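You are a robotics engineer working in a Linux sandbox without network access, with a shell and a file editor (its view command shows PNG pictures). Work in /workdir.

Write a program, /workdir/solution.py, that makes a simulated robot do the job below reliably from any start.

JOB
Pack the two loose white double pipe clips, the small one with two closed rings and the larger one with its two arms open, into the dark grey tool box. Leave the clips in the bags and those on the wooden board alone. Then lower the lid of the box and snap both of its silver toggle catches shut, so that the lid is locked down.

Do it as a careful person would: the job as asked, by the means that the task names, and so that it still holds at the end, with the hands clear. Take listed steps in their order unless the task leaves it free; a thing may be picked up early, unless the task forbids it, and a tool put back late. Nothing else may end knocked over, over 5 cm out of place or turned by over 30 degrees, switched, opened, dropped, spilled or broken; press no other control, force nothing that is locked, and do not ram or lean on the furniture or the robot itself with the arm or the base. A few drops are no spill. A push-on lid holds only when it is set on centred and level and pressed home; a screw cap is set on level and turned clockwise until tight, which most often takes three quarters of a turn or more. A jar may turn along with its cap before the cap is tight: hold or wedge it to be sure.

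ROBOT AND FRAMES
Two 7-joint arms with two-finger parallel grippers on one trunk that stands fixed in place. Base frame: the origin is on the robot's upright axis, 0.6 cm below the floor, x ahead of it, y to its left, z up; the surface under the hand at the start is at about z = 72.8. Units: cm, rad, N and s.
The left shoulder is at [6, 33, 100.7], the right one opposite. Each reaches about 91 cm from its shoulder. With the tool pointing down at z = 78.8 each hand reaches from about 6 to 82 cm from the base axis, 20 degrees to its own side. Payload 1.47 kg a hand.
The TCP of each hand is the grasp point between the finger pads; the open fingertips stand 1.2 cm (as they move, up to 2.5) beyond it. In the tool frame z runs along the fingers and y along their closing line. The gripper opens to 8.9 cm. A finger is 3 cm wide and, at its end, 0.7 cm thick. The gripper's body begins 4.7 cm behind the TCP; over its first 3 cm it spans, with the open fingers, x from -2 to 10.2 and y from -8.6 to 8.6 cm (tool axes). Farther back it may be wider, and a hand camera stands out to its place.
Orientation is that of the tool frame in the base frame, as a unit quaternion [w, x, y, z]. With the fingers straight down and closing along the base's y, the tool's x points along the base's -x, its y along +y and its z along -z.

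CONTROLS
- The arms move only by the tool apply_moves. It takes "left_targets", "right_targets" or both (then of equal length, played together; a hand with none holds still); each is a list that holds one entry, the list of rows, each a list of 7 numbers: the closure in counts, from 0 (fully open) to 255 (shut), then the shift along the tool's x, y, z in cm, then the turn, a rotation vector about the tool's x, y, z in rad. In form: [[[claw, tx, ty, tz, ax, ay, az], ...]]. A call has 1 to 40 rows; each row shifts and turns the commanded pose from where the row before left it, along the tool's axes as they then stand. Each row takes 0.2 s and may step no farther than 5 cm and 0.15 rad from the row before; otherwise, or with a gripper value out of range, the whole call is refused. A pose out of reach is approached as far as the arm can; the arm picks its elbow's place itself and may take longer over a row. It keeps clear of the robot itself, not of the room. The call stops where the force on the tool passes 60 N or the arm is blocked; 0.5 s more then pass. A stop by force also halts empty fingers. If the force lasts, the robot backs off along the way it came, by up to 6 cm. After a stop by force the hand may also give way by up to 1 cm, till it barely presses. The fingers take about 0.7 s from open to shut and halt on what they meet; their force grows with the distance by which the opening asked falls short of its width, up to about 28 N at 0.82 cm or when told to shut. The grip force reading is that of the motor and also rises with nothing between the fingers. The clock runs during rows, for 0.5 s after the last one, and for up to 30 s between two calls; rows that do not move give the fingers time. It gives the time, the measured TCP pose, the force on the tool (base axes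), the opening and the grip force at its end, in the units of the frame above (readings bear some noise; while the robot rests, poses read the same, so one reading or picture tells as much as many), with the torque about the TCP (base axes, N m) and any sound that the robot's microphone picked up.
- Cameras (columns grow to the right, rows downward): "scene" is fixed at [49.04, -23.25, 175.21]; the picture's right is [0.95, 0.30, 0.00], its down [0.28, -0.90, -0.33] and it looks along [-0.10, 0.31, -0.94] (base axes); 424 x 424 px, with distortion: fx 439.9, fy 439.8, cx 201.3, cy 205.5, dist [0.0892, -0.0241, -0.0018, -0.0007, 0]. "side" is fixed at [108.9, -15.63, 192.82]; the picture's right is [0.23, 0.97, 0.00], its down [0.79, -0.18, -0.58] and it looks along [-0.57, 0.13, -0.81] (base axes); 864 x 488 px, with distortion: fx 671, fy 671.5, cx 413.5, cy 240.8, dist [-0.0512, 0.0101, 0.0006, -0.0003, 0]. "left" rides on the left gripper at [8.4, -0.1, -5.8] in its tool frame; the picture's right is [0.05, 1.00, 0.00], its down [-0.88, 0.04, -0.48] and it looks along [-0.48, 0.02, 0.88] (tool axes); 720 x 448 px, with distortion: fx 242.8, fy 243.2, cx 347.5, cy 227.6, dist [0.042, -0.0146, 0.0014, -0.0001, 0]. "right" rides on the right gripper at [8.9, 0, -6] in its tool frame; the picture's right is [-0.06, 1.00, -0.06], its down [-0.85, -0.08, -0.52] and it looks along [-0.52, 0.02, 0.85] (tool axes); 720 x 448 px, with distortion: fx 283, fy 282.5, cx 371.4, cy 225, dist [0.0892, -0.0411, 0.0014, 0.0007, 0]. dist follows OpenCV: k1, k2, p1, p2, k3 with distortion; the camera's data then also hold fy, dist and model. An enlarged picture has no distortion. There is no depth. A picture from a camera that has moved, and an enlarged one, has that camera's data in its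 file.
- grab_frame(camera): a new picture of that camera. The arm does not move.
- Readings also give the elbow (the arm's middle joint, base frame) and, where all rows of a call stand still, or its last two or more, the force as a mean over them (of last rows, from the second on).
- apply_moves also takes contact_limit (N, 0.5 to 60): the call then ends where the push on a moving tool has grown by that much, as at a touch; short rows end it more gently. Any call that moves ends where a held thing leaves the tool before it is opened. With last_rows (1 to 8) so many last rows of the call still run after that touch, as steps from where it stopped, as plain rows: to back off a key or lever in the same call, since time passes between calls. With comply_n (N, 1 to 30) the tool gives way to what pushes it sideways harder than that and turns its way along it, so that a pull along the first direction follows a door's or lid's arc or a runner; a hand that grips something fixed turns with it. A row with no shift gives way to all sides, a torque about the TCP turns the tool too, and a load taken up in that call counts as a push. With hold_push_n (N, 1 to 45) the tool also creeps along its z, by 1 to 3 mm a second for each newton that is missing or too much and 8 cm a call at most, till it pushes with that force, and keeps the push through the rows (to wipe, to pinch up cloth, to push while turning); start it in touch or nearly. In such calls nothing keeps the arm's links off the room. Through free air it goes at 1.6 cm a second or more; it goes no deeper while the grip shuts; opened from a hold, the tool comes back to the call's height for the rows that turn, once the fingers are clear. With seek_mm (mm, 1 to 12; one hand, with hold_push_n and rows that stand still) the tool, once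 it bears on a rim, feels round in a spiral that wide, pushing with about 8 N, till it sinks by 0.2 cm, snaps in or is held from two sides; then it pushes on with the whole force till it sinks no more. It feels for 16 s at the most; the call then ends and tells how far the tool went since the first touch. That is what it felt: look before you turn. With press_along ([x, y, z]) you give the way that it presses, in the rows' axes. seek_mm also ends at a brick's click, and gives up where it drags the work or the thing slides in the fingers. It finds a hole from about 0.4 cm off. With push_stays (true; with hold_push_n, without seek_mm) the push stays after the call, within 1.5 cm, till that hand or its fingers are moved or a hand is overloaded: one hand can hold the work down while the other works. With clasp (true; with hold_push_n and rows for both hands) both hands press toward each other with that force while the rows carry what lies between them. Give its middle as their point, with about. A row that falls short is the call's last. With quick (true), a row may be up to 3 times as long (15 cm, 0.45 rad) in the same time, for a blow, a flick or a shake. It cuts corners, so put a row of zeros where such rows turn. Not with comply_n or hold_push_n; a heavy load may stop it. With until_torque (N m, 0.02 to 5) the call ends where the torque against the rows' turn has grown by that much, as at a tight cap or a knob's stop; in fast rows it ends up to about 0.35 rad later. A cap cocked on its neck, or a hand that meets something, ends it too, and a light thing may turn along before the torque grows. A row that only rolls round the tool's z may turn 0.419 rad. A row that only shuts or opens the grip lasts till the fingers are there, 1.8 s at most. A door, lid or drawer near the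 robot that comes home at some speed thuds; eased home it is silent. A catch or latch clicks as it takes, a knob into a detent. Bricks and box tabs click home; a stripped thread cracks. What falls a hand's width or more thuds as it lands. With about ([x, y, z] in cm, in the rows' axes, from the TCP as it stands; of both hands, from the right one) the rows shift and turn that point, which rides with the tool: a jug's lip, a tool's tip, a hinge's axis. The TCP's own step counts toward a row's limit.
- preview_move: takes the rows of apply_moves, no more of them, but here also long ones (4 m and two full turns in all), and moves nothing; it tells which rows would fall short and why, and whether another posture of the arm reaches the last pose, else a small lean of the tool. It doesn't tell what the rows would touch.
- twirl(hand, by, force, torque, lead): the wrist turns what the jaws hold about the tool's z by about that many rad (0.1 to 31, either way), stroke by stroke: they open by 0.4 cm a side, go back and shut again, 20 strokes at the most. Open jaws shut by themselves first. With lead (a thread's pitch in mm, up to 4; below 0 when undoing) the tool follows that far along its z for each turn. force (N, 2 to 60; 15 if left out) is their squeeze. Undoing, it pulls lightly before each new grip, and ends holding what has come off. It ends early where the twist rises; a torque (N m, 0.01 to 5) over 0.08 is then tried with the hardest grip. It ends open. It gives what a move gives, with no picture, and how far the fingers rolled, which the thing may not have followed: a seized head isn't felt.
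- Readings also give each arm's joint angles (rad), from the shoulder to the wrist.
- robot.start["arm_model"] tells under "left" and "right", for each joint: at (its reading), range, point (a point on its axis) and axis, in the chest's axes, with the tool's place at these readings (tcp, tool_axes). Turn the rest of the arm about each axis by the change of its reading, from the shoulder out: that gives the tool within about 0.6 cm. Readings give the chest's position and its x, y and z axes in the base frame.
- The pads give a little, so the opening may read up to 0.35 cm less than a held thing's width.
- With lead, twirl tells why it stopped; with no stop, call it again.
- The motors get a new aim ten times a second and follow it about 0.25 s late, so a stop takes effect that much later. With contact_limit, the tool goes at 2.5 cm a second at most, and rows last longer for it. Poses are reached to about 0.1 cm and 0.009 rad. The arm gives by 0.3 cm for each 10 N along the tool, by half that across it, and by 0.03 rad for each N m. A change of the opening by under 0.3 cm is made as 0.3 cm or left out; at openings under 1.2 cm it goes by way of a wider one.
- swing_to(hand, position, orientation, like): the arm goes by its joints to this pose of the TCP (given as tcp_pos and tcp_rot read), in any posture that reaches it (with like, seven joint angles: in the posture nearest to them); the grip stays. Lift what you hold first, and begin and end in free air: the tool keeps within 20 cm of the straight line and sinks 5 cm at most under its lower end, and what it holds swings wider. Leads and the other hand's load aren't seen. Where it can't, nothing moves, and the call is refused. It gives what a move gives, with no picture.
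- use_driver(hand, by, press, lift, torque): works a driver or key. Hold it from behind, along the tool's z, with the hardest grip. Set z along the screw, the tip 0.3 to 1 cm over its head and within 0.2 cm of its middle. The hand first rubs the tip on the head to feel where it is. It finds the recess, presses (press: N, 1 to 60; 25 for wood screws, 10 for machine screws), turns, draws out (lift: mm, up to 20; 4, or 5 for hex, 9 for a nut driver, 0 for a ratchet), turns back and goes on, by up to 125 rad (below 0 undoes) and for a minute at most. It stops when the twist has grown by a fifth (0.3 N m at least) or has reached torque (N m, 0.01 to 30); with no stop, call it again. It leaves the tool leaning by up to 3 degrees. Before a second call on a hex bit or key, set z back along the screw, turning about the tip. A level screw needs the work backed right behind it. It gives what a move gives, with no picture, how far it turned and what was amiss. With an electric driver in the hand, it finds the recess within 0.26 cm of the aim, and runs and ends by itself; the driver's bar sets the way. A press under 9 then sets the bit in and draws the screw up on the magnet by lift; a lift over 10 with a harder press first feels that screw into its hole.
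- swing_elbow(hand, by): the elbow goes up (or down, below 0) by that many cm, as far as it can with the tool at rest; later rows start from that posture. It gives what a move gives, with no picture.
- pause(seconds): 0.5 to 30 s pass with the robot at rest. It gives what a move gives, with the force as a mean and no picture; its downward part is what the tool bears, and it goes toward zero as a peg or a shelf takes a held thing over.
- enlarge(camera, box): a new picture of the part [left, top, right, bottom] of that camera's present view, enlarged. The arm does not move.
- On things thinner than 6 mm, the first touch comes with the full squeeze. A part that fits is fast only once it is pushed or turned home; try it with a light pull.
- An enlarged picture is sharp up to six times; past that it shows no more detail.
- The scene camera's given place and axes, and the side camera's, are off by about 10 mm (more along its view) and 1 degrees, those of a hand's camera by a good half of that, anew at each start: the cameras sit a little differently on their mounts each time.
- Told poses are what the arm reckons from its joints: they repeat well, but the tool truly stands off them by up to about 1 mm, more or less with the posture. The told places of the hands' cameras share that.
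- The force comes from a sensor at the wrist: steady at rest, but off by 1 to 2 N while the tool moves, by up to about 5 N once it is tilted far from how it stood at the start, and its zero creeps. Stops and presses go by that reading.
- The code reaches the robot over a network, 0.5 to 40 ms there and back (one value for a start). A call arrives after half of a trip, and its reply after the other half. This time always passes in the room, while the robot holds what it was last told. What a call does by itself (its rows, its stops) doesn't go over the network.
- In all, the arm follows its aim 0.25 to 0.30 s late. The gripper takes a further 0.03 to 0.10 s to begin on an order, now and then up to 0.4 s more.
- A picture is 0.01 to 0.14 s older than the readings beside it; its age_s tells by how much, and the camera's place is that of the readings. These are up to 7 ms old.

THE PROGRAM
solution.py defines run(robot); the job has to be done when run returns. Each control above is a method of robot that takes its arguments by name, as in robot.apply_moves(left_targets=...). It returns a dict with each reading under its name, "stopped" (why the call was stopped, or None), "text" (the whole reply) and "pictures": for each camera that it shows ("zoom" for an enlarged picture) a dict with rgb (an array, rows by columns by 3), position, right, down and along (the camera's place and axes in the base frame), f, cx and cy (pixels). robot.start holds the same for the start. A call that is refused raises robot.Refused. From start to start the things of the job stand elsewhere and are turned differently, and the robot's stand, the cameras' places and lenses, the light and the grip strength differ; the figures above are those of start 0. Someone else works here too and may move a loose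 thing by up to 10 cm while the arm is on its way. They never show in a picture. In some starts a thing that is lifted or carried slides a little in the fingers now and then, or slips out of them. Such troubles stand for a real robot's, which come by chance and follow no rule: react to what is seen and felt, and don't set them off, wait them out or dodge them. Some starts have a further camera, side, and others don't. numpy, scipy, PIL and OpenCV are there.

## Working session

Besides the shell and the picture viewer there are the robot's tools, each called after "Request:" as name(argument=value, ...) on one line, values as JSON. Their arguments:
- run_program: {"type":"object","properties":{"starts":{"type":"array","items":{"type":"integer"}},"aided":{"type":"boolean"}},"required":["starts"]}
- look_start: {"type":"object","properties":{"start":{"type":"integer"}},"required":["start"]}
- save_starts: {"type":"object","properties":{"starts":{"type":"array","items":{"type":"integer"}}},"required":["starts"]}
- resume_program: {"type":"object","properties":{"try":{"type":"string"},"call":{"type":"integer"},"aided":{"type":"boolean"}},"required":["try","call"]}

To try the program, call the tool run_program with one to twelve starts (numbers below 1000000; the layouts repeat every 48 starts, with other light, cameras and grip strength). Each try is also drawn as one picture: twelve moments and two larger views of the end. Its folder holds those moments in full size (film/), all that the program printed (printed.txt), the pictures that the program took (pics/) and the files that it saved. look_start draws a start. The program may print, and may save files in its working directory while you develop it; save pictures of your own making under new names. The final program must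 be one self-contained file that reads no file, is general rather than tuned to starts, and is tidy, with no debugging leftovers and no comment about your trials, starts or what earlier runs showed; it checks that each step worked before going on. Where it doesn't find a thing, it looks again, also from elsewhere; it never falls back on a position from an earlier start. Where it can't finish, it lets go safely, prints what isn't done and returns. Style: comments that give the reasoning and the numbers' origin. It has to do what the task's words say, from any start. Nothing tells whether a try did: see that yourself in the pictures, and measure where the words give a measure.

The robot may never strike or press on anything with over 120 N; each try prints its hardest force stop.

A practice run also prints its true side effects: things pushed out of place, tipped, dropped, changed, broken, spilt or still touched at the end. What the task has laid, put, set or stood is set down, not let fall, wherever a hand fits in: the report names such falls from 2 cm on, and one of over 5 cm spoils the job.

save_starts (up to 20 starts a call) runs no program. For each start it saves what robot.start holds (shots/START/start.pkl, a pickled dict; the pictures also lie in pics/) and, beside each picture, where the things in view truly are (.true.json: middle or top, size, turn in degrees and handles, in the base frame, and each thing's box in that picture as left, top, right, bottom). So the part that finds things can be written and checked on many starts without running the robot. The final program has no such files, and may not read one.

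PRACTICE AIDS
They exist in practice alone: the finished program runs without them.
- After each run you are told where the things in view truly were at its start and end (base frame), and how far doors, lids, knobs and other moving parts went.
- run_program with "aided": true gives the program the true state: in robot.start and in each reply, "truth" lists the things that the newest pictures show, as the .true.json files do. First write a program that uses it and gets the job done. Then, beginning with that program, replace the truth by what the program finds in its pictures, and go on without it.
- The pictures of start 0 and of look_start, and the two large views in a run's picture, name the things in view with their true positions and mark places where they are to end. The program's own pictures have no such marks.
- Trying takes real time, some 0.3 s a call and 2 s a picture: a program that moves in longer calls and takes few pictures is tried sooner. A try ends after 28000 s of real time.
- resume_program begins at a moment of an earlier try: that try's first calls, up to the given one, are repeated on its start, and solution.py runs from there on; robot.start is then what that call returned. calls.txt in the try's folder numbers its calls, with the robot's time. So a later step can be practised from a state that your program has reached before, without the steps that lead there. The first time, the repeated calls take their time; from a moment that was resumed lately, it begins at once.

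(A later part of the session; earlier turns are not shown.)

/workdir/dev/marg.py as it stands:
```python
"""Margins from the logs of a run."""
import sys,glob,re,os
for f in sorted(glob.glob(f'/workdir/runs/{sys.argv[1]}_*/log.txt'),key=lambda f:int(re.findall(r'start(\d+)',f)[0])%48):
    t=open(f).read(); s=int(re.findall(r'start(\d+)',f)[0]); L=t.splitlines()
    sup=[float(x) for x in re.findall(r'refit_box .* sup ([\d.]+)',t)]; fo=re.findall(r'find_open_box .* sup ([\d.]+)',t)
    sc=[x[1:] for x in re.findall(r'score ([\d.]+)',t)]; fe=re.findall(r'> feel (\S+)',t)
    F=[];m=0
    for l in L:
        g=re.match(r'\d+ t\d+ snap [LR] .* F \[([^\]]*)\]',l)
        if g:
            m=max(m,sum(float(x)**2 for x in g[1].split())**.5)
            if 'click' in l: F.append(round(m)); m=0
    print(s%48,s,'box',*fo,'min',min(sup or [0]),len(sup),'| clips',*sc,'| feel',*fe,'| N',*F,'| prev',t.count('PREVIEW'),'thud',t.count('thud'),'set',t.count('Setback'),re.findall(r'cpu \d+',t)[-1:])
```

```bash
cd /workdir && python3 dev/marg.py 040; cat src/60_job.py
```

```text
23 136871 box 0.83 min 0.71 6 | clips .89 .83 .89 .95 .91 .92 | feel 0.21 0.17 0.01 -0.2 0.3 0.27 | N 22 27 | prev 0 thud 0 set 0 ['cpu 24']
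24 138648 box 0.85 min 0.75 6 | clips .88 .88 .89 .92 .84 .85 | feel -0.1 -0.07 -0.0 -0.05 -0.14 -0.24 | N 7 8 | prev 0 thud 0 set 0 ['cpu 22']
25 140425 box 0.84 min 0.75 6 | clips .87 .83 .87 .92 .85 .89 | feel 0.21 -0.07 -0.02 -0.09 0.06 0.07 | N 23 19 | prev 0 thud 0 set 0 ['cpu 34']
26 142202 box 0.84 min 0.78 6 | clips .88 .87 .91 .92 .80 .92 | feel -0.52 1.13 0.03 0.02 0.1 0.12 | N 5 10 | prev 3 thud 0 set 0 ['cpu 25']
27 143979 box 0.81 min 0.68 7 | clips .90 .89 .88 .95 .92 .91 | feel 0.81 -0.32 0.02 -0.11 -0.02 -0.0 | N 18 24 | prev 0 thud 0 set 0 ['cpu 47']
28 145756 box 0.89 min 0.75 6 | clips .90 .87 .86 .92 .86 .92 | feel -0.52 0.18 0.03 -0.14 0.25 0.05 | N 15 14 | prev 0 thud 0 set 0 ['cpu 28']
29 147533 box 0.81 min 0.6 7 | clips .87 .85 .88 .94 .87 .94 | feel -0.25 0.07 0.03 -0.01 0.05 0.1 | N 11 6 | prev 1 thud 0 set 0 ['cpu 26']
30 149310 box 0.85 min 0.57 10 | clips .93 .88 .92 .94 .87 .93 | feel -0.23 0.11 0.04 -0.15 0.16 0.14 | N 13 9 | prev 0 thud 0 set 1 ['cpu 40']
31 151087 box 0.83 min 0.83 6 | clips .91 .87 .90 .91 .90 .94 | feel -0.01 -0.04 0.05 -0.13 0.01 0.04 | N 9 9 | prev 0 thud 0 set 0 ['cpu 26']
32 152864 box 0.82 min 0.65 6 | clips .90 .84 .88 .94 .87 .90 | feel -0.3 0.34 -0.01 -0.01 0.13 0.0 | N 26 21 | prev 0 thud 0 set 0 ['cpu 28']
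33 154641 box 0.82 min 0.7 6 | clips .91 .85 .92 .93 .90 .93 | feel 0.56 0.03 0.02 -0.2 0.51 0.52 | N 16 22 | prev 6 thud 0 set 0 ['cpu 25']
34 156418 box 0.89 min 0.78 6 | clips .91 .88 .88 .93 .82 .91 | feel 0.13 -0.32 0.04 -0.09 0.05 0.04 | N 18 2 | prev 0 thud 0 set 0 ['cpu 24']


# --------------------------------------------------------------------------- the job
EMPTY = 0.5    # shut fingers that read less hold no clip, which is over 1.2 cm thick any way round


class Job:
    def __init__(self, robot):
        self.robot = robot
        readings = dict(robot.start)
        self.arms = self.left, self.right = [Arm(robot, hand, readings) for hand in ("left", "right")]
        self.left.other, self.right.other = self.right, self.left
        self.cameras = {arm: Camera(robot.start["pictures"][arm.hand], arm.measured) for arm in self.arms}
        self.start_height = min(arm.pose[0][2] for arm in self.arms)
        self.parked = {}        # arm -> the pose in which it was last parked
        self.box = None
        self.views = []         # the pictures taken before anything was touched, for the calibration
        self.table_felt = False
        self.false_alarm = False    # whether the last doubt about the box's place was unfounded
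        self.overview = []      # the first wide pictures of the table, each after its arm and that arm's pose
        self.vain_searches = 0
        self.lost_at = {}       # kind of clip -> where it was missed or slipped
        self.missed = {kind: [] for kind in CLIPS}    # the places on it at which a grasp has failed
        self.settled = set()    # the kinds that may stay as they lie, if that is in the box
        self.packed = {}        # kind of clip -> where it lies, in the box's axes
        self.on_lid = {}        # arm -> the hold that it has on the lid
        self.latched = set()    # sides

    # ---- getting about

    def obstacles(self):
        if self.box is None:
            return [slab(self.start_height - 8)]    # until the box is found, stay about as high as the hands began
        return [slab(self.box.table + CLUTTER_HEIGHT), *self.box.blocks()]

    def go(self, arm, pose, then=()):
        """Take the hand to the pose, if there is a way that also allows the legs after it."""
        path = arm.route(pose, self.obstacles(), then)
        if path:
            arm.move(path, within=2.5)    # over a long way, a slight turn of the rows' axes adds up
            if not arm.is_at(pose, 0.5):
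                arm.move(line(arm.pose, pose))
        return bool(path)

    def nearest_arms(self, point):
        return sorted(self.arms, key=lambda arm: np.linalg.norm(arm.chain.shoulder - point))

    def park(self, arm, make_way=True):
        """Take the hand up and out to its own side, from where its camera watches the box."""
        if arm in self.on_lid or arm in self.parked and arm.is_at(self.parked[arm], 1.0):
            return
        foot = arm.chain.shoulder * (1, 1, 0)
        eyes = [foot + 36 * heading(angle * np.sign(foot[1])) + UP * (self.box.table + height)
                for height in (52, 62) for angle in (0.45, 0.15, 0.8)]
        if not self.aim(arm, eyes, self.box.at(0, 0, self.box.height)):
            if not make_way:
                raise Setback(f"the {arm.hand} hand found no way back")
            for each in (arm.other, arm):    # the other arm may be barring the way
                self.park(each, make_way=False)
        arm.raise_elbow(self.obstacles())
        self.parked[arm] = arm.pose

    # ---- looking

    def aim(self, arm, eyes, target):
        """Take the hand's camera to the first of the places that it can reach, turned to the target."""
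        camera = self.cameras[arm]
        for eye, roll in itertools.product(eyes, (0, 0.8, -0.8, 1.6, -1.6)):
            axes = frame(target - eye, heading(bearing(eye - arm.chain.shoulder) + roll)) @ camera.sight.T
            if self.go(arm, (eye - axes @ camera.offset, axes)):
                return True
        return False

    def picture(self, arm, target=None, radius=None):
        """The hand camera's whole view, or the part of it within the radius around the target."""
        camera = self.cameras[arm]
        corners = np.array([(0, 0), camera.size])
        if target is not None:
            p, R = arm.measured
            x, y, depth = (R.T @ (target - p) - camera.offset) @ camera.axes
            half = min(camera.f * radius / depth, camera.size[1] / 2)
            middle = np.clip(camera.centre + camera.f * np.array([x, y]) / depth, half, camera.size - half)
            corners = np.array([middle - half, middle + half])
        reply = self.robot.enlarge(camera=arm.hand, box=corners.astype(int).ravel().tolist())
        own_parts = np.vstack([*hand_balls(arm.measured, arm.opening), arm.other.balls()])
        view = View(reply["pictures"]["zoom"], camera, own_parts)
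        if not self.table_felt and len(self.views) < 12:
            self.views.append(view)
        return view

    def look_down(self, target, height, radius=None):
        """A picture from as straight above the target as an arm can manage, or None."""
        for arm in self.nearest_arms(target):
            self.park(arm.other)
            homeward = unit((arm.chain.shoulder - target) * (1, 1, 0))
            eyes = [target + UP * (height + higher) + homeward * nearer
                    for nearer in (0, 6, 14) for higher in (0, 8, 20)]
            if self.aim(arm, eyes, target):
                return self.picture(arm, target if radius else None, radius)
        return None

    def survey(self):
        """Picture the table from several places; from these learn the cameras' errors, the table and the box."""
        for arm in self.arms:
            self.overview.append((arm, arm.pose, self.picture(arm)))
            arm.raise_elbow(self.obstacles())
        # (hand, camera's place, where it looks): the tours cover what the two arms can reach.
        tours = ([(self.left, (45, 38), (55, 22)), (self.right, (48, -3), (55, 5)),
                  (self.right, (45, -38), (55, -18)), (self.left, (52, 12), (54, 8))],
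                 [(self.left, (60, 45), (60, 35)), (self.right, (62, -15), (60, -5)),
                  (self.right, (35, -30), (55, -10)), (self.left, (35, 20), (55, 15))])
        for tour in tours:
            for arm, eye, target in tour:
                if self.aim(arm, [np.r_[eye, self.start_height + 8]], np.r_[target, self.start_height - 45]):
                    self.overview.append((arm, arm.pose, self.picture(arm)))
            table = calibrate(self.views)
            box, support = find_open_box(self.views, table) if table else (None, 0)
            if support > (BOX_LIKELY if tour is tours[-1] else BOX_CERTAIN):
                self.box = box
                return
        raise Setback("the tool box was not found")

    def learn_table(self, height):
        """A fingertip has felt the table: redo the calibration and the box with that height."""
        self.table_felt = True
        calibrate(self.views, height)
        box, support = fit_box(Box(self.box.values, height), self.views, (1, 1, 0.05, 1, 1, 0.05), (1.0, 0.6, 0.6))
        self.box = box if support > BOX_LIKELY else Box(self.box.values, height)

    def inspect_box(self):
        """Find the box and its lid's angle anew with the free hands' cameras; if need be, from further places too."""
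        views, free = [], [arm for arm in self.arms if arm not in self.on_lid]
        for ahead, aside, height in ((12, 24, 54), (22, 30, 48), (0, 22, 62)):
            for arm in free:
                eye = self.box.at(0, -ahead, height) + (0, aside * np.sign(arm.chain.shoulder[1]), 0)
                home = np.r_[40, arm.chain.shoulder[1], eye[2]]
                eyes = [eye + (home - eye) * share for share in (0, 0.3, 0.6, 1)]
                if not self.aim(arm, eyes[:2], self.box.at(0, 0, self.box.height)):
                    self.park(arm.other)
                    self.aim(arm, eyes, self.box.at(0, 0, self.box.height))
                if arm.opening < EMPTY:
                    arm.grip(FULL_OPENING)    # shut fingers hide more of the view
            views += [self.picture(arm) for arm in free]
            # A box that is held by its lid cannot have gone far, and the hand tells the lid's angle best.
            box, support = refit_box(self.box, views, search=not self.on_lid)
            if support > BOX_LIKELY:
                self.box = box.with_lid(self.box.lid) if self.on_lid else box
                return
        raise Setback("the tool box was lost from sight")

    def box_has_stayed(self):
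        """Check the box's place from where the hands are. If that leaves a doubt, they go off to inspect it."""
        before = self.box
        box, support = refit_box(before, [self.picture(arm) for arm in self.arms], search=False)
        if self.false_alarm or support > BOX_LIKELY and box.agrees_with(before):
            self.false_alarm = False
            return True
        self.inspect_box()
        self.false_alarm = self.box.agrees_with(before)
        return False

    def wide_views(self, kind):
        """Sets of pictures in which to seek a clip: where it was last known first, then the table part by part."""
        parts = [(52, -28), (52, 0), self.box.foot[:2], (45, -48), (66, -30), (52, 28), (52, 52)]
        if kind in self.lost_at:
            parts.insert(0, self.lost_at[kind][:2])
        else:
            yield [view for _, _, view in self.overview]
        for part in parts:
            view = self.look_down(np.r_[part, self.box.table], 46)
            if view:
                yield [view]

    def close_look(self, kind, place, radius, attitudes):
        """The best match for a clip near the place, with the picture; None if no camera gets there."""
        place = np.r_[place[:2], self.box.floor if self.box.covers(place) else self.box.table]
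        view = self.look_down(place, 28, 11)
        return view and (match_clips(view, kind, place, radius, True, attitudes)[0], view)

    def find_fallen_clip(self, kind):
        """A clip that stands on edge or lies across something matches poorly, but it shows as a change on the table."""
        by_distance = sorted(self.overview, key=lambda entry: np.linalg.norm(entry[2].eye - self.lost_at[kind]))
        for arm, pose, before in by_distance[:4]:
            self.park(arm.other)
            if self.go(arm, pose):
                place = newcomer(before, self.picture(arm), self.box.table, self.packed_spots())
                found = place is not None and self.close_look(kind, place, 2, ATTITUDES)
                # The second look is from right above it, where its unknown height does not shift it.
                found = found and self.close_look(kind, found[0].middle, 2, ATTITUDES)
                if found and found[0].score > CLIP_POSSIBLE:
                    return found
        return None

    def find_clip(self, kind):
        """Check the likely places in the wide pictures from close by. Returns the clip and the close picture.

        After each search in vain, more and weaker hints are followed up; the close look stays as strict.
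        """
        checked = self.packed_spots()
        likely = max(CLIP_LIKELY - 0.04 * self.vain_searches, CLIP_POSSIBLE)
        for number, views in enumerate(self.wide_views(kind)):
            hints = best_apart(hint for view in views for hint in
                               match_clips(view, kind, np.r_[view.eye[:2], self.box.table], 36, False, LYING))
            for hint in hints[:2 + self.vain_searches]:
                # A likely place gets one close look, a very likely one two.
                looks = sum(np.linalg.norm(hint.middle - place) < 3 for place in checked)
                if looks < sum(hint.score > least for least in (likely, CLIP_CERTAIN)):
                    checked.append(hint.middle)
                    found = self.close_look(kind, hint.middle, 8, LYING)
                    if found and found[0].score > CLIP_CERTAIN:
                        return found
            found = number == 0 and kind in self.lost_at and self.find_fallen_clip(kind)
            if found:
                return found
        self.vain_searches += 1
        raise Setback(f"the {kind} clip was not found")

    # ---- the clips

    def packed_spots(self):
        return [self.box.at(*spot) for spot in self.packed.values()]

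    def set_down_plans(self, arm, grasp):
        """(spot, pose above the rim, leg down from there) for each way to lay the clip in the box.

        Where the open lid stands between the arm and the box, the forearm gets past it with the elbow swung outward.
        """
        box, blocks = self.box, self.box.blocks(hollow=True)
        options = set_downs(grasp, box, self.packed_spots(), arm.chain.shoulder)
        for swivel, (spot, pose) in itertools.product((0, np.pi / 2), options):
            above = shifted(pose, UP * (box.height + 4))
            leg = Leg(line(above, pose, step=3.0), grasp.opening, blocks, 0.6, swivel=swivel)
            if arm.may_finish(leg) and arm.can_do(above, [leg]):
                yield spot, above, leg

    def approach_clip(self, clip, view):
        """Choose a hand and a grasp that also serve for the box, and hold the fingers above the clip."""
        blocks = self.box.blocks(hollow=True)
        options = grasps(clip, free_ground(view, clip), blocks, self.missed[clip.kind])
        for arm in self.nearest_arms(clip.middle):
            self.park(arm.other)
            tried = 0
            for grasp in options:
                above = shifted(grasp.touching, UP * (self.box.height + 4))
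                leg = Leg(line(above, grasp.touching, step=3.0), grasp.opening, blocks, 0.5)
                if tried < 8 and arm.can_do(above, [leg]):
                    tried += 1
                    if any(self.set_down_plans(arm, grasp)) and self.go(arm, above, [leg]):
                        return arm, grasp
        raise Setback(f"the {clip.kind} clip is out of reach")

    def pick(self, clip, view):
        """Take the clip and lift it above the box's rim. Returns the arm that has it."""
        kind = clip.kind
        arm, grasp = self.approach_clip(clip, view)
        above, self.lost_at[kind] = arm.pose, clip.middle
        try:
            # A last look, from as low as the fingers leave the clip in sight: it may have been moved meanwhile.
            arm.move(line(above, shifted(grasp.touching, UP * 9)))
            again = match_clips(self.picture(arm, clip.middle, 8), kind, clip.middle, 2, True, [clip.attitude])[0]
            if not again.agrees_with(clip):
                raise Setback(f"the {kind} clip is no longer where it was")
            self.missed[kind].append(grasp.place)    # until it proves good
            arm.grip(grasp.opening)
            higher = arm.feel(grasp.touching, -UP, 6.5, 1.0)
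            # A finger on the clip stops 1.3 cm early. While the table's height is only seen, the grip has to tell.
            if higher is None or higher > (1.0 if self.table_felt else 2.0):
                raise Setback(f"the fingers did not come down on the table beside the {kind} clip")
            arm.move(line(arm.pose, shifted(grasp.holding, UP * higher)))
            if not -1.0 < arm.grip(0) - grasp.width < 0.6:
                raise Setback(f"the {kind} clip was not gripped")
        except Setback:
            arm.grip(grasp.opening)
            arm.move(line(arm.pose, above))
            raise
        arm.grasp, self.missed[kind] = grasp, []
        self.settled.discard(kind)
        if not self.table_felt:
            self.learn_table(clip.middle[2] + higher)
        arm.move(line(arm.pose, above, step=2.5))
        return arm

    def lay_down(self, arm, pose):
        """From above the pose, lower the held clip until it touches, let go of it and come back up."""
        above = arm.pose
        higher = arm.feel(pose, -UP, 6.5, 1.5)
        if arm.opening < EMPTY or higher is None or higher > 2.5:    # a clip that has slid lands a little early
            arm.move(line(arm.pose, above))
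            raise Setback("the clip did not come down where it should")
        arm.move(line(arm.pose, shifted(arm.pose, UP * 0.1)))
        arm.grip(arm.grasp.opening - 0.4)
        arm.grasp = None
        clear = shifted(arm.pose, UP * 2)
        arm.move(line(arm.pose, clear, step=0.7) + line(clear, above))
        arm.grip(FULL_OPENING)

    def carry_to_box(self, arm):
        """Bring the held clip above a spot of the box's floor. Returns the spot and the leg down to it."""
        for _ in range(3):
            plans = self.set_down_plans(arm, arm.grasp)
            plan = next(((spot, leg) for spot, above, leg in plans if self.go(arm, above, [leg])), None)
            if plan and self.box_has_stayed():
                return plan
            if plan is None:
                self.inspect_box()
        raise Setback("the box is out of reach")

    def pack(self, kind):
        arm = next((arm for arm in self.arms if arm.grasp), None)
        if arm:
            self.inspect_box()    # the last attempt failed with the clip still in hand
        else:
            clip, view = self.find_clip(kind)
            if not self.box.covers(clip.middle):
                arm = self.pick(clip, view)
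            elif kind not in self.settled:
                self.settled.add(kind)    # it has fallen in; if the hand gets at it, it is laid down properly
                arm = self.pick(clip, view)
        if arm:
            spot, leg = self.carry_to_box(arm)
            self.lost_at[kind] = spot
            try:
                if leg.swivel:
                    arm.swing_elbow_out(leg.swivel)
                self.lay_down(arm, leg.path[-1])
            finally:
                arm.raise_elbow(self.obstacles())
            self.settled.add(kind)
            clip = match_clips(self.picture(arm, spot, 9), kind, spot, 4, True, ATTITUDES)[0]
            if clip.score < CLIP_POSSIBLE or not self.box.covers(clip.middle):
                raise Setback(f"the {kind} clip is not seen in the box")
        self.packed[kind] = (clip.middle - self.box.foot) @ self.box.axes

    # ---- the lid

    def lid_plans(self):
        """Ways to begin lowering the lid: an arm, its holds, and the end at which the other hand takes over, if so.

        Where the open lid's end is too far off to clamp, one hand brings it forward and keeps hold of it until the
        other has it: let go half way, the lid falls.
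        """
        def possible(arm, holds):
            return [hold for hold in holds if arm.can_do(hold.begin, hold.legs)]

        box, arms = self.box, self.nearest_arms(self.box.foot)[::-1]    # the farther arm has more room for its wrist
        for arm in arms:
            yield arm, possible(arm, lid_clamps(box, (-1, 1))), None
        for angle, arm in itertools.product((0.95, 1.15, 1.35, 0.8, 1.5), arms):
            own_end = np.sign(arm.chain.shoulder[1] * box.lid_axes[1, 0])
            clamps = possible(arm, lid_clamps(box.with_lid(angle), [own_end]))
            for pinch in possible(arm.other, lid_pinches(box, -own_end, angle)) if clamps else []:
                taken = arm.other.swept(pinch.begin, pinch.reach + pinch.swing, only_last=True)
                if any(arm.can_do(clamp.begin, clamp.reach, taken) for clamp in clamps):
                    yield arm.other, [pinch], own_end

    def approach_lid(self, arm, holds):
        """Go to the beginning of the first of the holds that the arm can get to, and return that, or None."""
        if holds:
            self.park(arm.other)
        return next((hold for hold in holds if self.go(arm, hold.begin, hold.legs)), None)

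    def take_lid(self, arm, hold):
        arm.grip(hold.opening)
        try:
            arm.move(poses_of(hold.reach), contact_limit=8)
            if abs(arm.grip(0) - hold.width) > min(0.9, 0.8 * hold.width):
                raise Setback("the lid was not gripped")
        except Setback:
            arm.grip(hold.opening)
            arm.move(line(arm.pose, hold.begin, step=1.5))
            raise
        self.on_lid[arm] = hold

    def swing_lid(self, arm):
        hold = self.on_lid[arm]
        arm.move(poses_of(hold.swing), contact_limit=30)
        self.box = self.box.with_lid(hold.end)

    def leave_lid(self, arm):
        """Let go as planned. The last pull is brisk, so that the light box has no time to follow the finger."""
        *legs, last = self.on_lid.pop(arm).release
        arm.grip(legs[0].opening)
        arm.follow(poses_of(legs), [leg.opening for leg in legs for _ in leg.path], contact_limit=20)
        arm.move(line(arm.pose, last.path[-1], step=8.0), quick=True)

    def put_lid_back(self, arm):
        """Give up a hold on the lid where it was taken, so that the lid neither falls nor catches the fingers."""
        hold = self.on_lid.pop(arm)
        path = poses_of(hold.reach)[-1:] + poses_of(hold.swing)
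        arm.follow(line(arm.pose, *path[nearest(path, arm.pose)::-1]), contact_limit=30)
        self.box = self.box.with_lid(hold.start)
        arm.grip(hold.opening)
        arm.follow(line(arm.pose, backed(arm.pose, 7), step=1.0))

    def lower_lid(self):
        self.inspect_box()
        if self.box.lid < LID_DOWN:
            return
        for arm, holds, other_end in self.lid_plans():
            hold = self.approach_lid(arm, holds)
            if hold:
                break
        else:
            raise Setback("the lid is out of reach")
        if not self.box_has_stayed():
            raise Setback("the box may have been moved")
        self.take_lid(arm, hold)
        self.swing_lid(arm)
        if other_end:
            self.inspect_box()    # a pull at one end may have turned the box
            arm = arm.other
            hold = self.approach_lid(arm, lid_clamps(self.box, [other_end]))
            if hold is None:
                raise Setback("the second hand found no way to the lid")
            self.take_lid(arm, hold)
            self.leave_lid(arm.other)
            self.park(arm.other)
            self.swing_lid(arm)
        self.leave_lid(arm)

    # ---- the catches

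    def approach_catch(self, side):
        """Bring one hand before the catch, the other above the lid. Returns the first, its leg and the other's aim."""
        box, tried = self.box, []
        options = itertools.product((False, True), lever_sweeps(box, side), self.nearest_arms(box.pivot(side)))
        for makeshift, (begin, sweep), arm in options:
            if tried.count((makeshift, arm)) < 16 and arm.can_do(begin, [sweep]):
                tried.append((makeshift, arm))
                holder, taken = arm.other, arm.swept(begin, [sweep])
                presses = (press for press in lid_presses(box, side, holder.chain.shoulder, makeshift)
                           if holder.can_do(press[0], press[1:], taken))
                presses = list(itertools.islice(presses, 4))
                if presses:
                    self.park(holder)
                    for hand in self.arms:
                        if hand.asked > 0:
                            hand.grip(0)
                    if self.go(arm, begin, [sweep]):
                        for above, down in presses:
                            if self.go(holder, above, [down]) and arm.accepts(sweep.path):
                                return arm, sweep, down.path[-1]
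        raise Setback("a catch is out of reach")

    def snap(self, side):
        """Hold the lid down, lift the catch's lever and push it on, a little at a time, until it clicks."""
        self.inspect_box()
        if self.box.lid > LID_DOWN:
            raise Setback("the lid has not come down")
        arm, sweep, on_lid = self.approach_catch(side)
        holder, above, back = arm.other, arm.other.pose, self.box.back
        try:
            higher = holder.feel(on_lid, -UP, 99, 1.0, 8)
            if higher is None or higher > 0.8:
                raise Setback("the lid does not sit on the box")
            self.box = self.box.with_lid(0)
            holder.bear_down(45)
            arm.heard = ""
            path = sweep.path
            for _ in range(3):    # a stop while the lever is still well out is a passing snag
                if not arm.follow(path, contact_limit=20) or arm.is_at(path[-1], 2.0):
                    break
                path = line(arm.pose, *path[nearest(path, arm.pose):])
            # Arm and holder give by some mm for each step, so the push ends by its force or by the true travel.
            for _ in range(30):
                off = arm.measured[0] - sweep.path[-1][0]
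                if "click" in arm.heard or not -1.5 < off @ back < 2.5 or -arm.force @ back > 48:
                    break
                arm.follow(line(arm.pose, shifted(arm.pose, 0.25 * back - 0.5 * (off - off @ back * back))))
            if "click" in arm.heard:
                self.latched.add(side)
            arm.ease_off(shifted(sweep.path[nearest(sweep.path, arm.pose)], -3.5 * back))
        finally:
            holder.ease_off(above)
        if side not in self.latched:
            raise Setback("a catch did not click")

    # ---- the whole

    def regroup(self):
        """After a setback, leave the lid and open the hands that have no clip."""
        for arm in reversed(list(self.on_lid)):
            self.put_lid_back(arm)
        for arm in self.arms:
            if arm.grasp and arm.grip(0) < EMPTY:
                print(f"The {arm.grasp.kind} clip has slipped from the fingers.")
                self.lost_at[arm.grasp.kind], arm.grasp = arm.pose[0], None
            if not arm.grasp and arm.asked < FULL_OPENING:
                self.park(arm)
                arm.grip(FULL_OPENING)

    def give_up(self):
        """Lay a clip that is still in hand back where it was taken, and get the hands clear."""
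        self.regroup()
        for arm in self.arms:
            if arm.grasp and self.go(arm, shifted(arm.grasp.holding, UP * (self.box.height + 4))):
                self.lay_down(arm, arm.grasp.holding)
        self.clear_hands()

    def clear_hands(self):
        for arm in sorted(self.arms, key=lambda arm: -arm.pose[0][2]):
            self.park(arm)

    def attempt(self, tries, step, *arguments):
        """Do the step, beginning it anew after a setback. Returns whether it worked."""
        for number in range(tries):
            try:
                if number:
                    self.regroup()
                step(*arguments)
                return True
            except (Setback, self.robot.Refused) as trouble:
                print(f"Setback: {trouble}.")
        return False


def run(robot):
    job = Job(robot)
    steps = [("find the tool box", 2, job.survey),
             ("pack the small clip", 7, job.pack, "small"),
             ("pack the large clip", 7, job.pack, "large"),
             ("lower the lid", 5, job.lower_lid),
             ("snap the first catch shut", 4, job.snap, 1),
             ("snap the second catch shut", 4, job.snap, -1),
             ("take the hands away", 2, job.clear_hands)]
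    while steps and job.attempt(*steps[0][1:]):
        steps.pop(0)
    if steps:
        if job.box:
            job.attempt(2, job.give_up)
        print("Not done: " + "; ".join(step[0] for step in steps) + ".")
    else:
        print("Both clips are in the box, the lid is down and both catches have clicked shut.")
```

```bash
cd /workdir && cut -c1-220 runs/040_start149310/log.txt | tail -130
```

```text
35 t56 pack/lay_down/feel R 5 [57.78 -4.93 91.35] F [ 0.1 -0.1  0.1] op 2.9    
36 t61 pack/lay_down/feel R 40 [57.9  -4.89 84.96] F [0.1 0.  0.6] op 2.9 STOP:the force on the tool changed by   
   > feel 0.11 (0.0s)
37 t62 pack/lay_down R 1 [57.89 -4.89 85.03] F [ 0.2  0.  -0.1] op 2.9    
38 t63 pack/lay_down/grip R 1 [57.89 -4.89 85.03] F [0.  0.2 0. ] op 4.27    
39 t65 pack/lay_down R 8 [ 57.65  -5.06 103.46] F [ 0.5 -0.1 -0.2] op 4.27    
40 t66 pack/lay_down/grip R 1 [ 57.64  -5.05 103.43] F [ 0.   0.1 -0.1] op 8.89    
41 pack/picture right 
   > match_clips small flat [56.92 -3.11 82.15] yaw 120 len 6.7 score 0.92 (0.5s)
43 t72 close_look/look_down/aim R 16 [ 39.44 -26.84 100.41] F [0.1 0.1 0.1] op 8.89    
44 close_look/look_down/picture right 
   > match_clips large flat [ 44.67 -24.76  81.73] yaw -55 len 6.8 score 0.94 (1.4s)
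46 t77 pack/pick/approach_clip R 10 [ 44.62 -24.67 102.47] F [-0.2  0.2 -0.2] op 8.89    
   > approach_clip w 2.92 cost 0.00 z [ 0.  0. -1.] x [ 0.57 -0.82  0.  ] (0.6s)
47 t78 pack/pick R 3 [ 44.75 -24.71  93.04] F [-0.1  0.4  0.3] op 8.89    
48 pack/pick/picture right 
   > match_clips large flat [ 44.68 -24.66  81.73] yaw -55 len 7.1 score 0.87 (0.5s)
49 t80 pack/pick/grip R 1 [ 44.74 -24.74  93.04] F [0.  0.2 0.1] op 4.69    
50 t81 pack/pick/feel R 2 [ 44.71 -24.78  90.48] F [ 0.   0.  -0.2] op 4.69    
51 t85 pack/pick/feel R 40 [ 44.72 -24.78  84.06] F [0.  0.2 0. ] op 4.69 STOP:the force on the tool changed by   
   > feel 0.04 (0.0s)
52 t86 pack/pick R 1 [ 44.61 -24.79  84.47] F [0.1 0.  0. ] op 4.69    
53 t87 pack/pick/grip R 1 [ 44.72 -24.76  84.48] F [0.  0.1 0. ] op 2.97    
54 t89 pack/pick R 8 [ 44.5  -24.61 102.46] F [ 0.1  0.1 -0.2] op 2.9    
56 t93 pack/carry_to_box R 11 [ 56.69   8.51 103.22] F [ 0.1  0.1 -0.5] op 2.9    
57 carry_to_box/box_has_stayed/picture left 
58 carry_to_box/box_has_stayed/picture right 
   > refit_box [ 59.32   8.6   -0.58  46.24  14.41 109.06] z81.73 sup 0.72 (0.1s)
60 t95 box_has_stayed/inspect_box/aim L 5 [ 43.66  28.18 126.69] F [ 0.5  0.9 -1.1] op 8.89    
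62 t97 box_has_stayed/inspect_box/aim R 10 [ 44.89 -12.68 125.53] F [0.5 0.5 0.1] op 2.9    
63 box_has_stayed/inspect_box/picture left 
64 box_has_stayed/inspect_box/picture right 
   > refit_box [ 59.51   8.67   0.45  46.26  14.42 104.56] z81.73 sup 0.81 (0.1s)
66 t100 pack/carry_to_box R 10 [ 56.67   8.46 103.43] F [0.5 0.  0.9] op 2.9    
67 carry_to_box/box_has_stayed/picture left 
68 carry_to_box/box_has_stayed/picture right 
   > refit_box [ 59.49   8.43   0.42  46.27  14.42 104.74] z81.73 sup 0.87 (0.1s)
69 t102 pack/lay_down/feel R 5 [56.38  8.68 91.1 ] F [ 0.   0.2 -0.2] op 2.9    
70 t108 pack/lay_down/feel R 40 [56.45  8.68 84.7 ] F [0.2 0.  0.6] op 2.9 STOP:the force on the tool changed by   
   > feel -0.15 (0.0s)
71 t109 pack/lay_down R 1 [56.43  8.66 84.76] F [ 0.3 -0.1  0. ] op 2.9    
72 t110 pack/lay_down/grip R 1 [56.43  8.66 84.76] F [0.2 0.1 0. ] op 4.27    
73 t112 pack/lay_down R 8 [ 56.7    8.55 103.36] F [ 0.3  0.4 -0.3] op 4.27    
74 t113 pack/lay_down/grip R 1 [ 56.72   8.47 103.44] F [0.3 0.2 0.1] op 8.89    
75 pack/picture right 
   > match_clips large flat [56.37  8.79 82.15] yaw -30 len 7.1 score 0.93 (0.7s)
77 t115 lower_lid/inspect_box/aim L 1 [ 43.58  28.39 126.67] F [ 0.6  0.8 -1.1] op 8.89    
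79 t118 lower_lid/inspect_box/aim R 10 [ 45.01 -12.67 125.48] F [0.2 0.5 0.2] op 8.89    
80 lower_lid/inspect_box/picture left 
81 lower_lid/inspect_box/picture right 
   > refit_box [ 59.53   8.63   0.56  46.26  14.42 104.45] z81.73 sup 0.88 (0.1s)
83 t120 approach_lid/park/aim R 9 [ 35.59 -39.53 128.36] F [0.2 0.5 0.3] op 8.89    
84 t122 approach_lid/park/raise_elbow R 0 [ 35.59 -39.47 128.44] F [0.2 0.5 0.4] op 8.89    
86 t126 lower_lid/approach_lid L 17 [ 73.38  32.02 120.04] F [ 0.5  0.8 -0.6] op 8.89    
87 lower_lid/box_has_stayed/picture left 
88 lower_lid/box_has_stayed/picture right 
   > refit_box [ 59.55   8.64   0.44  46.26  14.44 104.36] z81.73 sup 0.72 (0.1s)
89 t128 lower_lid/take_lid/grip L 1 [ 73.39  32.02 119.99] F [ 0.7  0.7 -0.7] op 3.01    
90 t130 lower_lid/take_lid L 4 [ 76.29  31.74 114.84] F [ 0.4  0.6 -0.7] op 3.01    
91 t132 lower_lid/take_lid/grip L 1 [ 76.28  31.56 114.99] F [ 1.  -2.1  0.6] op 0.45    
92 t139 lower_lid/swing_lid L 13 [ 60.14  31.58 112.02] F [ 0.5 -2.1  0.9] op 0.45    
94 t141 lower_lid/inspect_box/aim R 9 [ 45.   -12.6  125.52] F [0.1 0.3 0.1] op 8.89    
95 lower_lid/inspect_box/picture right 
   > refit_box [59.5   8.96  0.89 46.26 14.42 56.27] z81.73 sup 0.90 (0.1s)
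97 t145 lower_lid/approach_lid R 16 [ 63.25 -19.44 114.09] F [0.2 0.6 0.5] op 8.89    
98 t146 lower_lid/take_lid/grip R 1 [ 63.24 -19.47 114.08] F [0.2 0.6 0.4] op 8.89    
99 t149 lower_lid/take_lid R 4 [ 63.15 -13.44 114.05] F [0.3 0.5 0.3] op 8.89    
100 t150 lower_lid/take_lid/grip R 1 [ 63.2  -13.52 114.21] F [ 0.7 -0.8  3.9] op 6.4    
101 t152 lower_lid/leave_lid/grip L 1 [ 60.21  31.75 111.85] F [ 1.3  0.1 -1.2] op 3.01    
102 t152 lower_lid/leave_lid L 1 [ 60.27  31.51 111.92] F [ 1.2  0.2 -1.1] op 3.01    
103 t153 lower_lid/leave_lid L 1 [ 54.35  31.97 112.9 ] F [ 1.1  0.4 -1.2] op 3.01    
105 t158 lower_lid/park/aim L 17 [ 35.6   40.52 127.33] F [ 0.5  0.7 -1. ] op 3.01    
106 t159 lower_lid/park/raise_elbow L 0 [ 35.67  40.48 127.28] F [ 0.5  0.8 -1. ] op 3.01    
107 t166 lower_lid/swing_lid R 12 [ 53.08 -13.51 102.49] F [-1.2 -1.   0.4] op 6.37    
108 t167 lower_lid/leave_lid/grip R 1 [ 53.12 -13.37 102.4 ] F [ 1.4  0.9 -3.5] op 6.79    
109 t171 lower_lid/leave_lid R 14 [ 52.56 -12.82 101.72] F [0.3 0.6 0.4] op 8.89  HEARD:click  
110 t173 lower_lid/leave_lid R 1 [ 52.38 -16.65 103.04] F [0.3 0.4 0.3] op 8.89    
112 t174 snap/inspect_box/aim L 4 [ 43.61  28.37 126.7 ] F [ 0.7  1.1 -0.9] op 3.01    
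114 t177 snap/inspect_box/aim R 8 [ 45.02 -12.47 125.49] F [ 0.2 -0.1 -0.5] op 8.89    
115 snap/inspect_box/picture left 
116 snap/inspect_box/picture right 
   > refit_box [58.9   9.41 -0.06 46.28 14.44 47.65] z81.73 sup 0.57 (15.3s)
##  Setback: the lid has not come down.
118 t194 regroup/park/aim L 5 [ 35.51  40.72 127.24] F [ 0.4  0.7 -1.1] op 3.01    
119 t195 regroup/grip L 1 [ 35.52  40.71 127.22] F [ 0.4  0.6 -1.1] op 8.86    
121 t196 snap/inspect_box/aim L 4 [ 43.02  29.07 126.82] F [ 0.5  0.7 -1. ] op 8.86    
123 t197 snap/inspect_box/aim R 1 [ 44.45 -11.9  125.49] F [0.4 0.5 0.3] op 8.89    
124 snap/inspect_box/picture left 
125 snap/inspect_box/picture right 
   > refit_box [59.3   9.13  0.85 46.28 14.44  0.03] z81.73 sup 0.79 (1.0s)
127 t200 approach_catch/park/aim L 4 [ 35.59  40.5  127.31] F [ 0.9  0.5 -1. ] op 8.86    
128 t201 snap/approach_catch/grip L 1 [ 35.58  40.53 127.32] F [ 0.6  0.8 -1.2] op 0.0    
129 t203 snap/approach_catch/grip R 1 [ 44.47 -11.9  125.49] F [0.3 0.4 0.1] op 0.0    
131 t208 snap/approach_catch R 21 [35.45 -4.24 96.29] F [0.1 0.4 0.3] op 0.0    
133 t212 snap/approach_catch L 15 [ 65.15  -3.37 109.47] F [-0.3  0.3  0. ] op 0.0    
   > approach_catch z [ 0.    0.64 -0.76] holder [0.27 0.12 0.51] z [ 0.13  0.2  -0.97] (0.5s)
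135 t216 snap/feel L 40 [ 64.94  -3.48 105.4 ] F [-0.2  0.6  0.1] op 0.0 STOP:the force on the tool changed by   
   > feel 0.16 (0.0s)
136 t218 snap/bear_down L 5 [ 64.88  -3.43 105.38] F [ 1.1  0.5 30.7] op 0.0    
137 t225 snap R 26 [43.44 -3.92 98.92] F [-12.5  -0.1   0.1] op 0.0  HEARD:click  
138 t227 snap/ease_off R 2 [40.34 -4.14 99.24] F [0.3 0.6 0.4] op 0.0    
139 t228 snap/ease_off R 1 [39.93 -4.14 98.88] F [0.  0.3 0.2] op 0.0    
140 t229 snap/ease_off L 3 [ 64.98  -3.25 105.34] F [-0.2  0.3  0.8] op 0.0    
141 t230 snap/ease_off L 3 [ 65.15  -3.45 109.37] F [-0.2 -0.1 -0.9] op 0.0    
143 t233 snap/inspect_box/aim L 11 [ 43.53  28.87 126.71] F [ 0.5  0.4 -1.3] op 0.0    
144 t234 snap/inspect_box/grip L 1 [ 43.52  28.9  126.71] F [ 0.3  0.8 -1.3] op 8.89    
146 t237 snap/inspect_box/aim R 8 [ 44.49 -12.38 125.45] F [0.1 0.3 0.3] op 0.0    
147 t239 snap/inspect_box/grip R 1 [ 44.48 -12.37 125.53] F [0.2 0.6 0.4] op 8.89    
148 snap/inspect_box/picture left 
149 snap/inspect_box/picture right 
   > refit_box [59.29  9.11  0.78 46.29 14.44  0.  ] z81.73 sup 0.88 (0.1s)
151 t241 approach_catch/park/aim L 4 [ 35.65  40.54 127.3 ] F [ 0.4  0.6 -1.4] op 8.89    
152 t242 snap/approach_catch/grip L 1 [ 35.66  40.57 127.29] F [ 0.1  0.8 -1.3] op 0.0    
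153 t244 snap/approach_catch/grip R 1 [ 44.48 -12.37 125.53] F [0.2 0.4 0.4] op 0.0    
155 t250 snap/approach_catch R 26 [35.08 21.74 96.31] F [0.2 0.3 0.1] op 0.0    
157 t252 snap/approach_catch L 10 [ 53.91  21.94 109.37] F [-0.1  0.2 -0.6] op 0.0    
   > approach_catch z [ 0.    0.64 -0.76] holder [-0.28 -0.11  0.51] z [ 0.06  0.24 -0.97] (1.1s)
159 t257 snap/feel L 40 [ 53.84  22.27 105.37] F [-0.3  0.5  0.3] op 0.0 STOP:the force on the tool changed by   
   > feel 0.14 (0.0s)
160 t258 snap/bear_down L 5 [ 53.79  22.26 105.36] F [-8.1  1.2 38.1] op 0.0    
161 t266 snap R 27 [42.97 21.91 98.92] F [-7.1 -1.1  0.2] op 0.0    
162 t266 snap R 1 [43.14 21.92 98.98] F [-8.4 -1.3 -0.4] op 0.0  HEARD:click  
163 t268 snap/ease_off R 2 [40.5  21.71 99.29] F [0.  0.3 0.2] op 0.0    
164 t269 snap/ease_off R 1 [39.77 21.81 99.11] F [0.1 0.4 0.1] op 0.0    
165 t270 snap/ease_off L 3 [ 53.74  22.06 105.9 ] F [ 0.  0. -1.] op 0.0    
166 t271 snap/ease_off L 2 [ 53.89  21.88 109.44] F [ 0.2  0.2 -1. ] op 0.0    
168 t274 clear_hands/park/aim L 10 [ 35.58  40.56 127.28] F [ 0.   0.5 -1.3] op 0.0    
170 t282 clear_hands/park/aim R 35 [ 35.13 -39.58 128.15] F [0.3 0.4 0.4] op 0.0    
##  Both clips are in the box, the lid is down and both catches have clicked shut.
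END {} cpu 40
```

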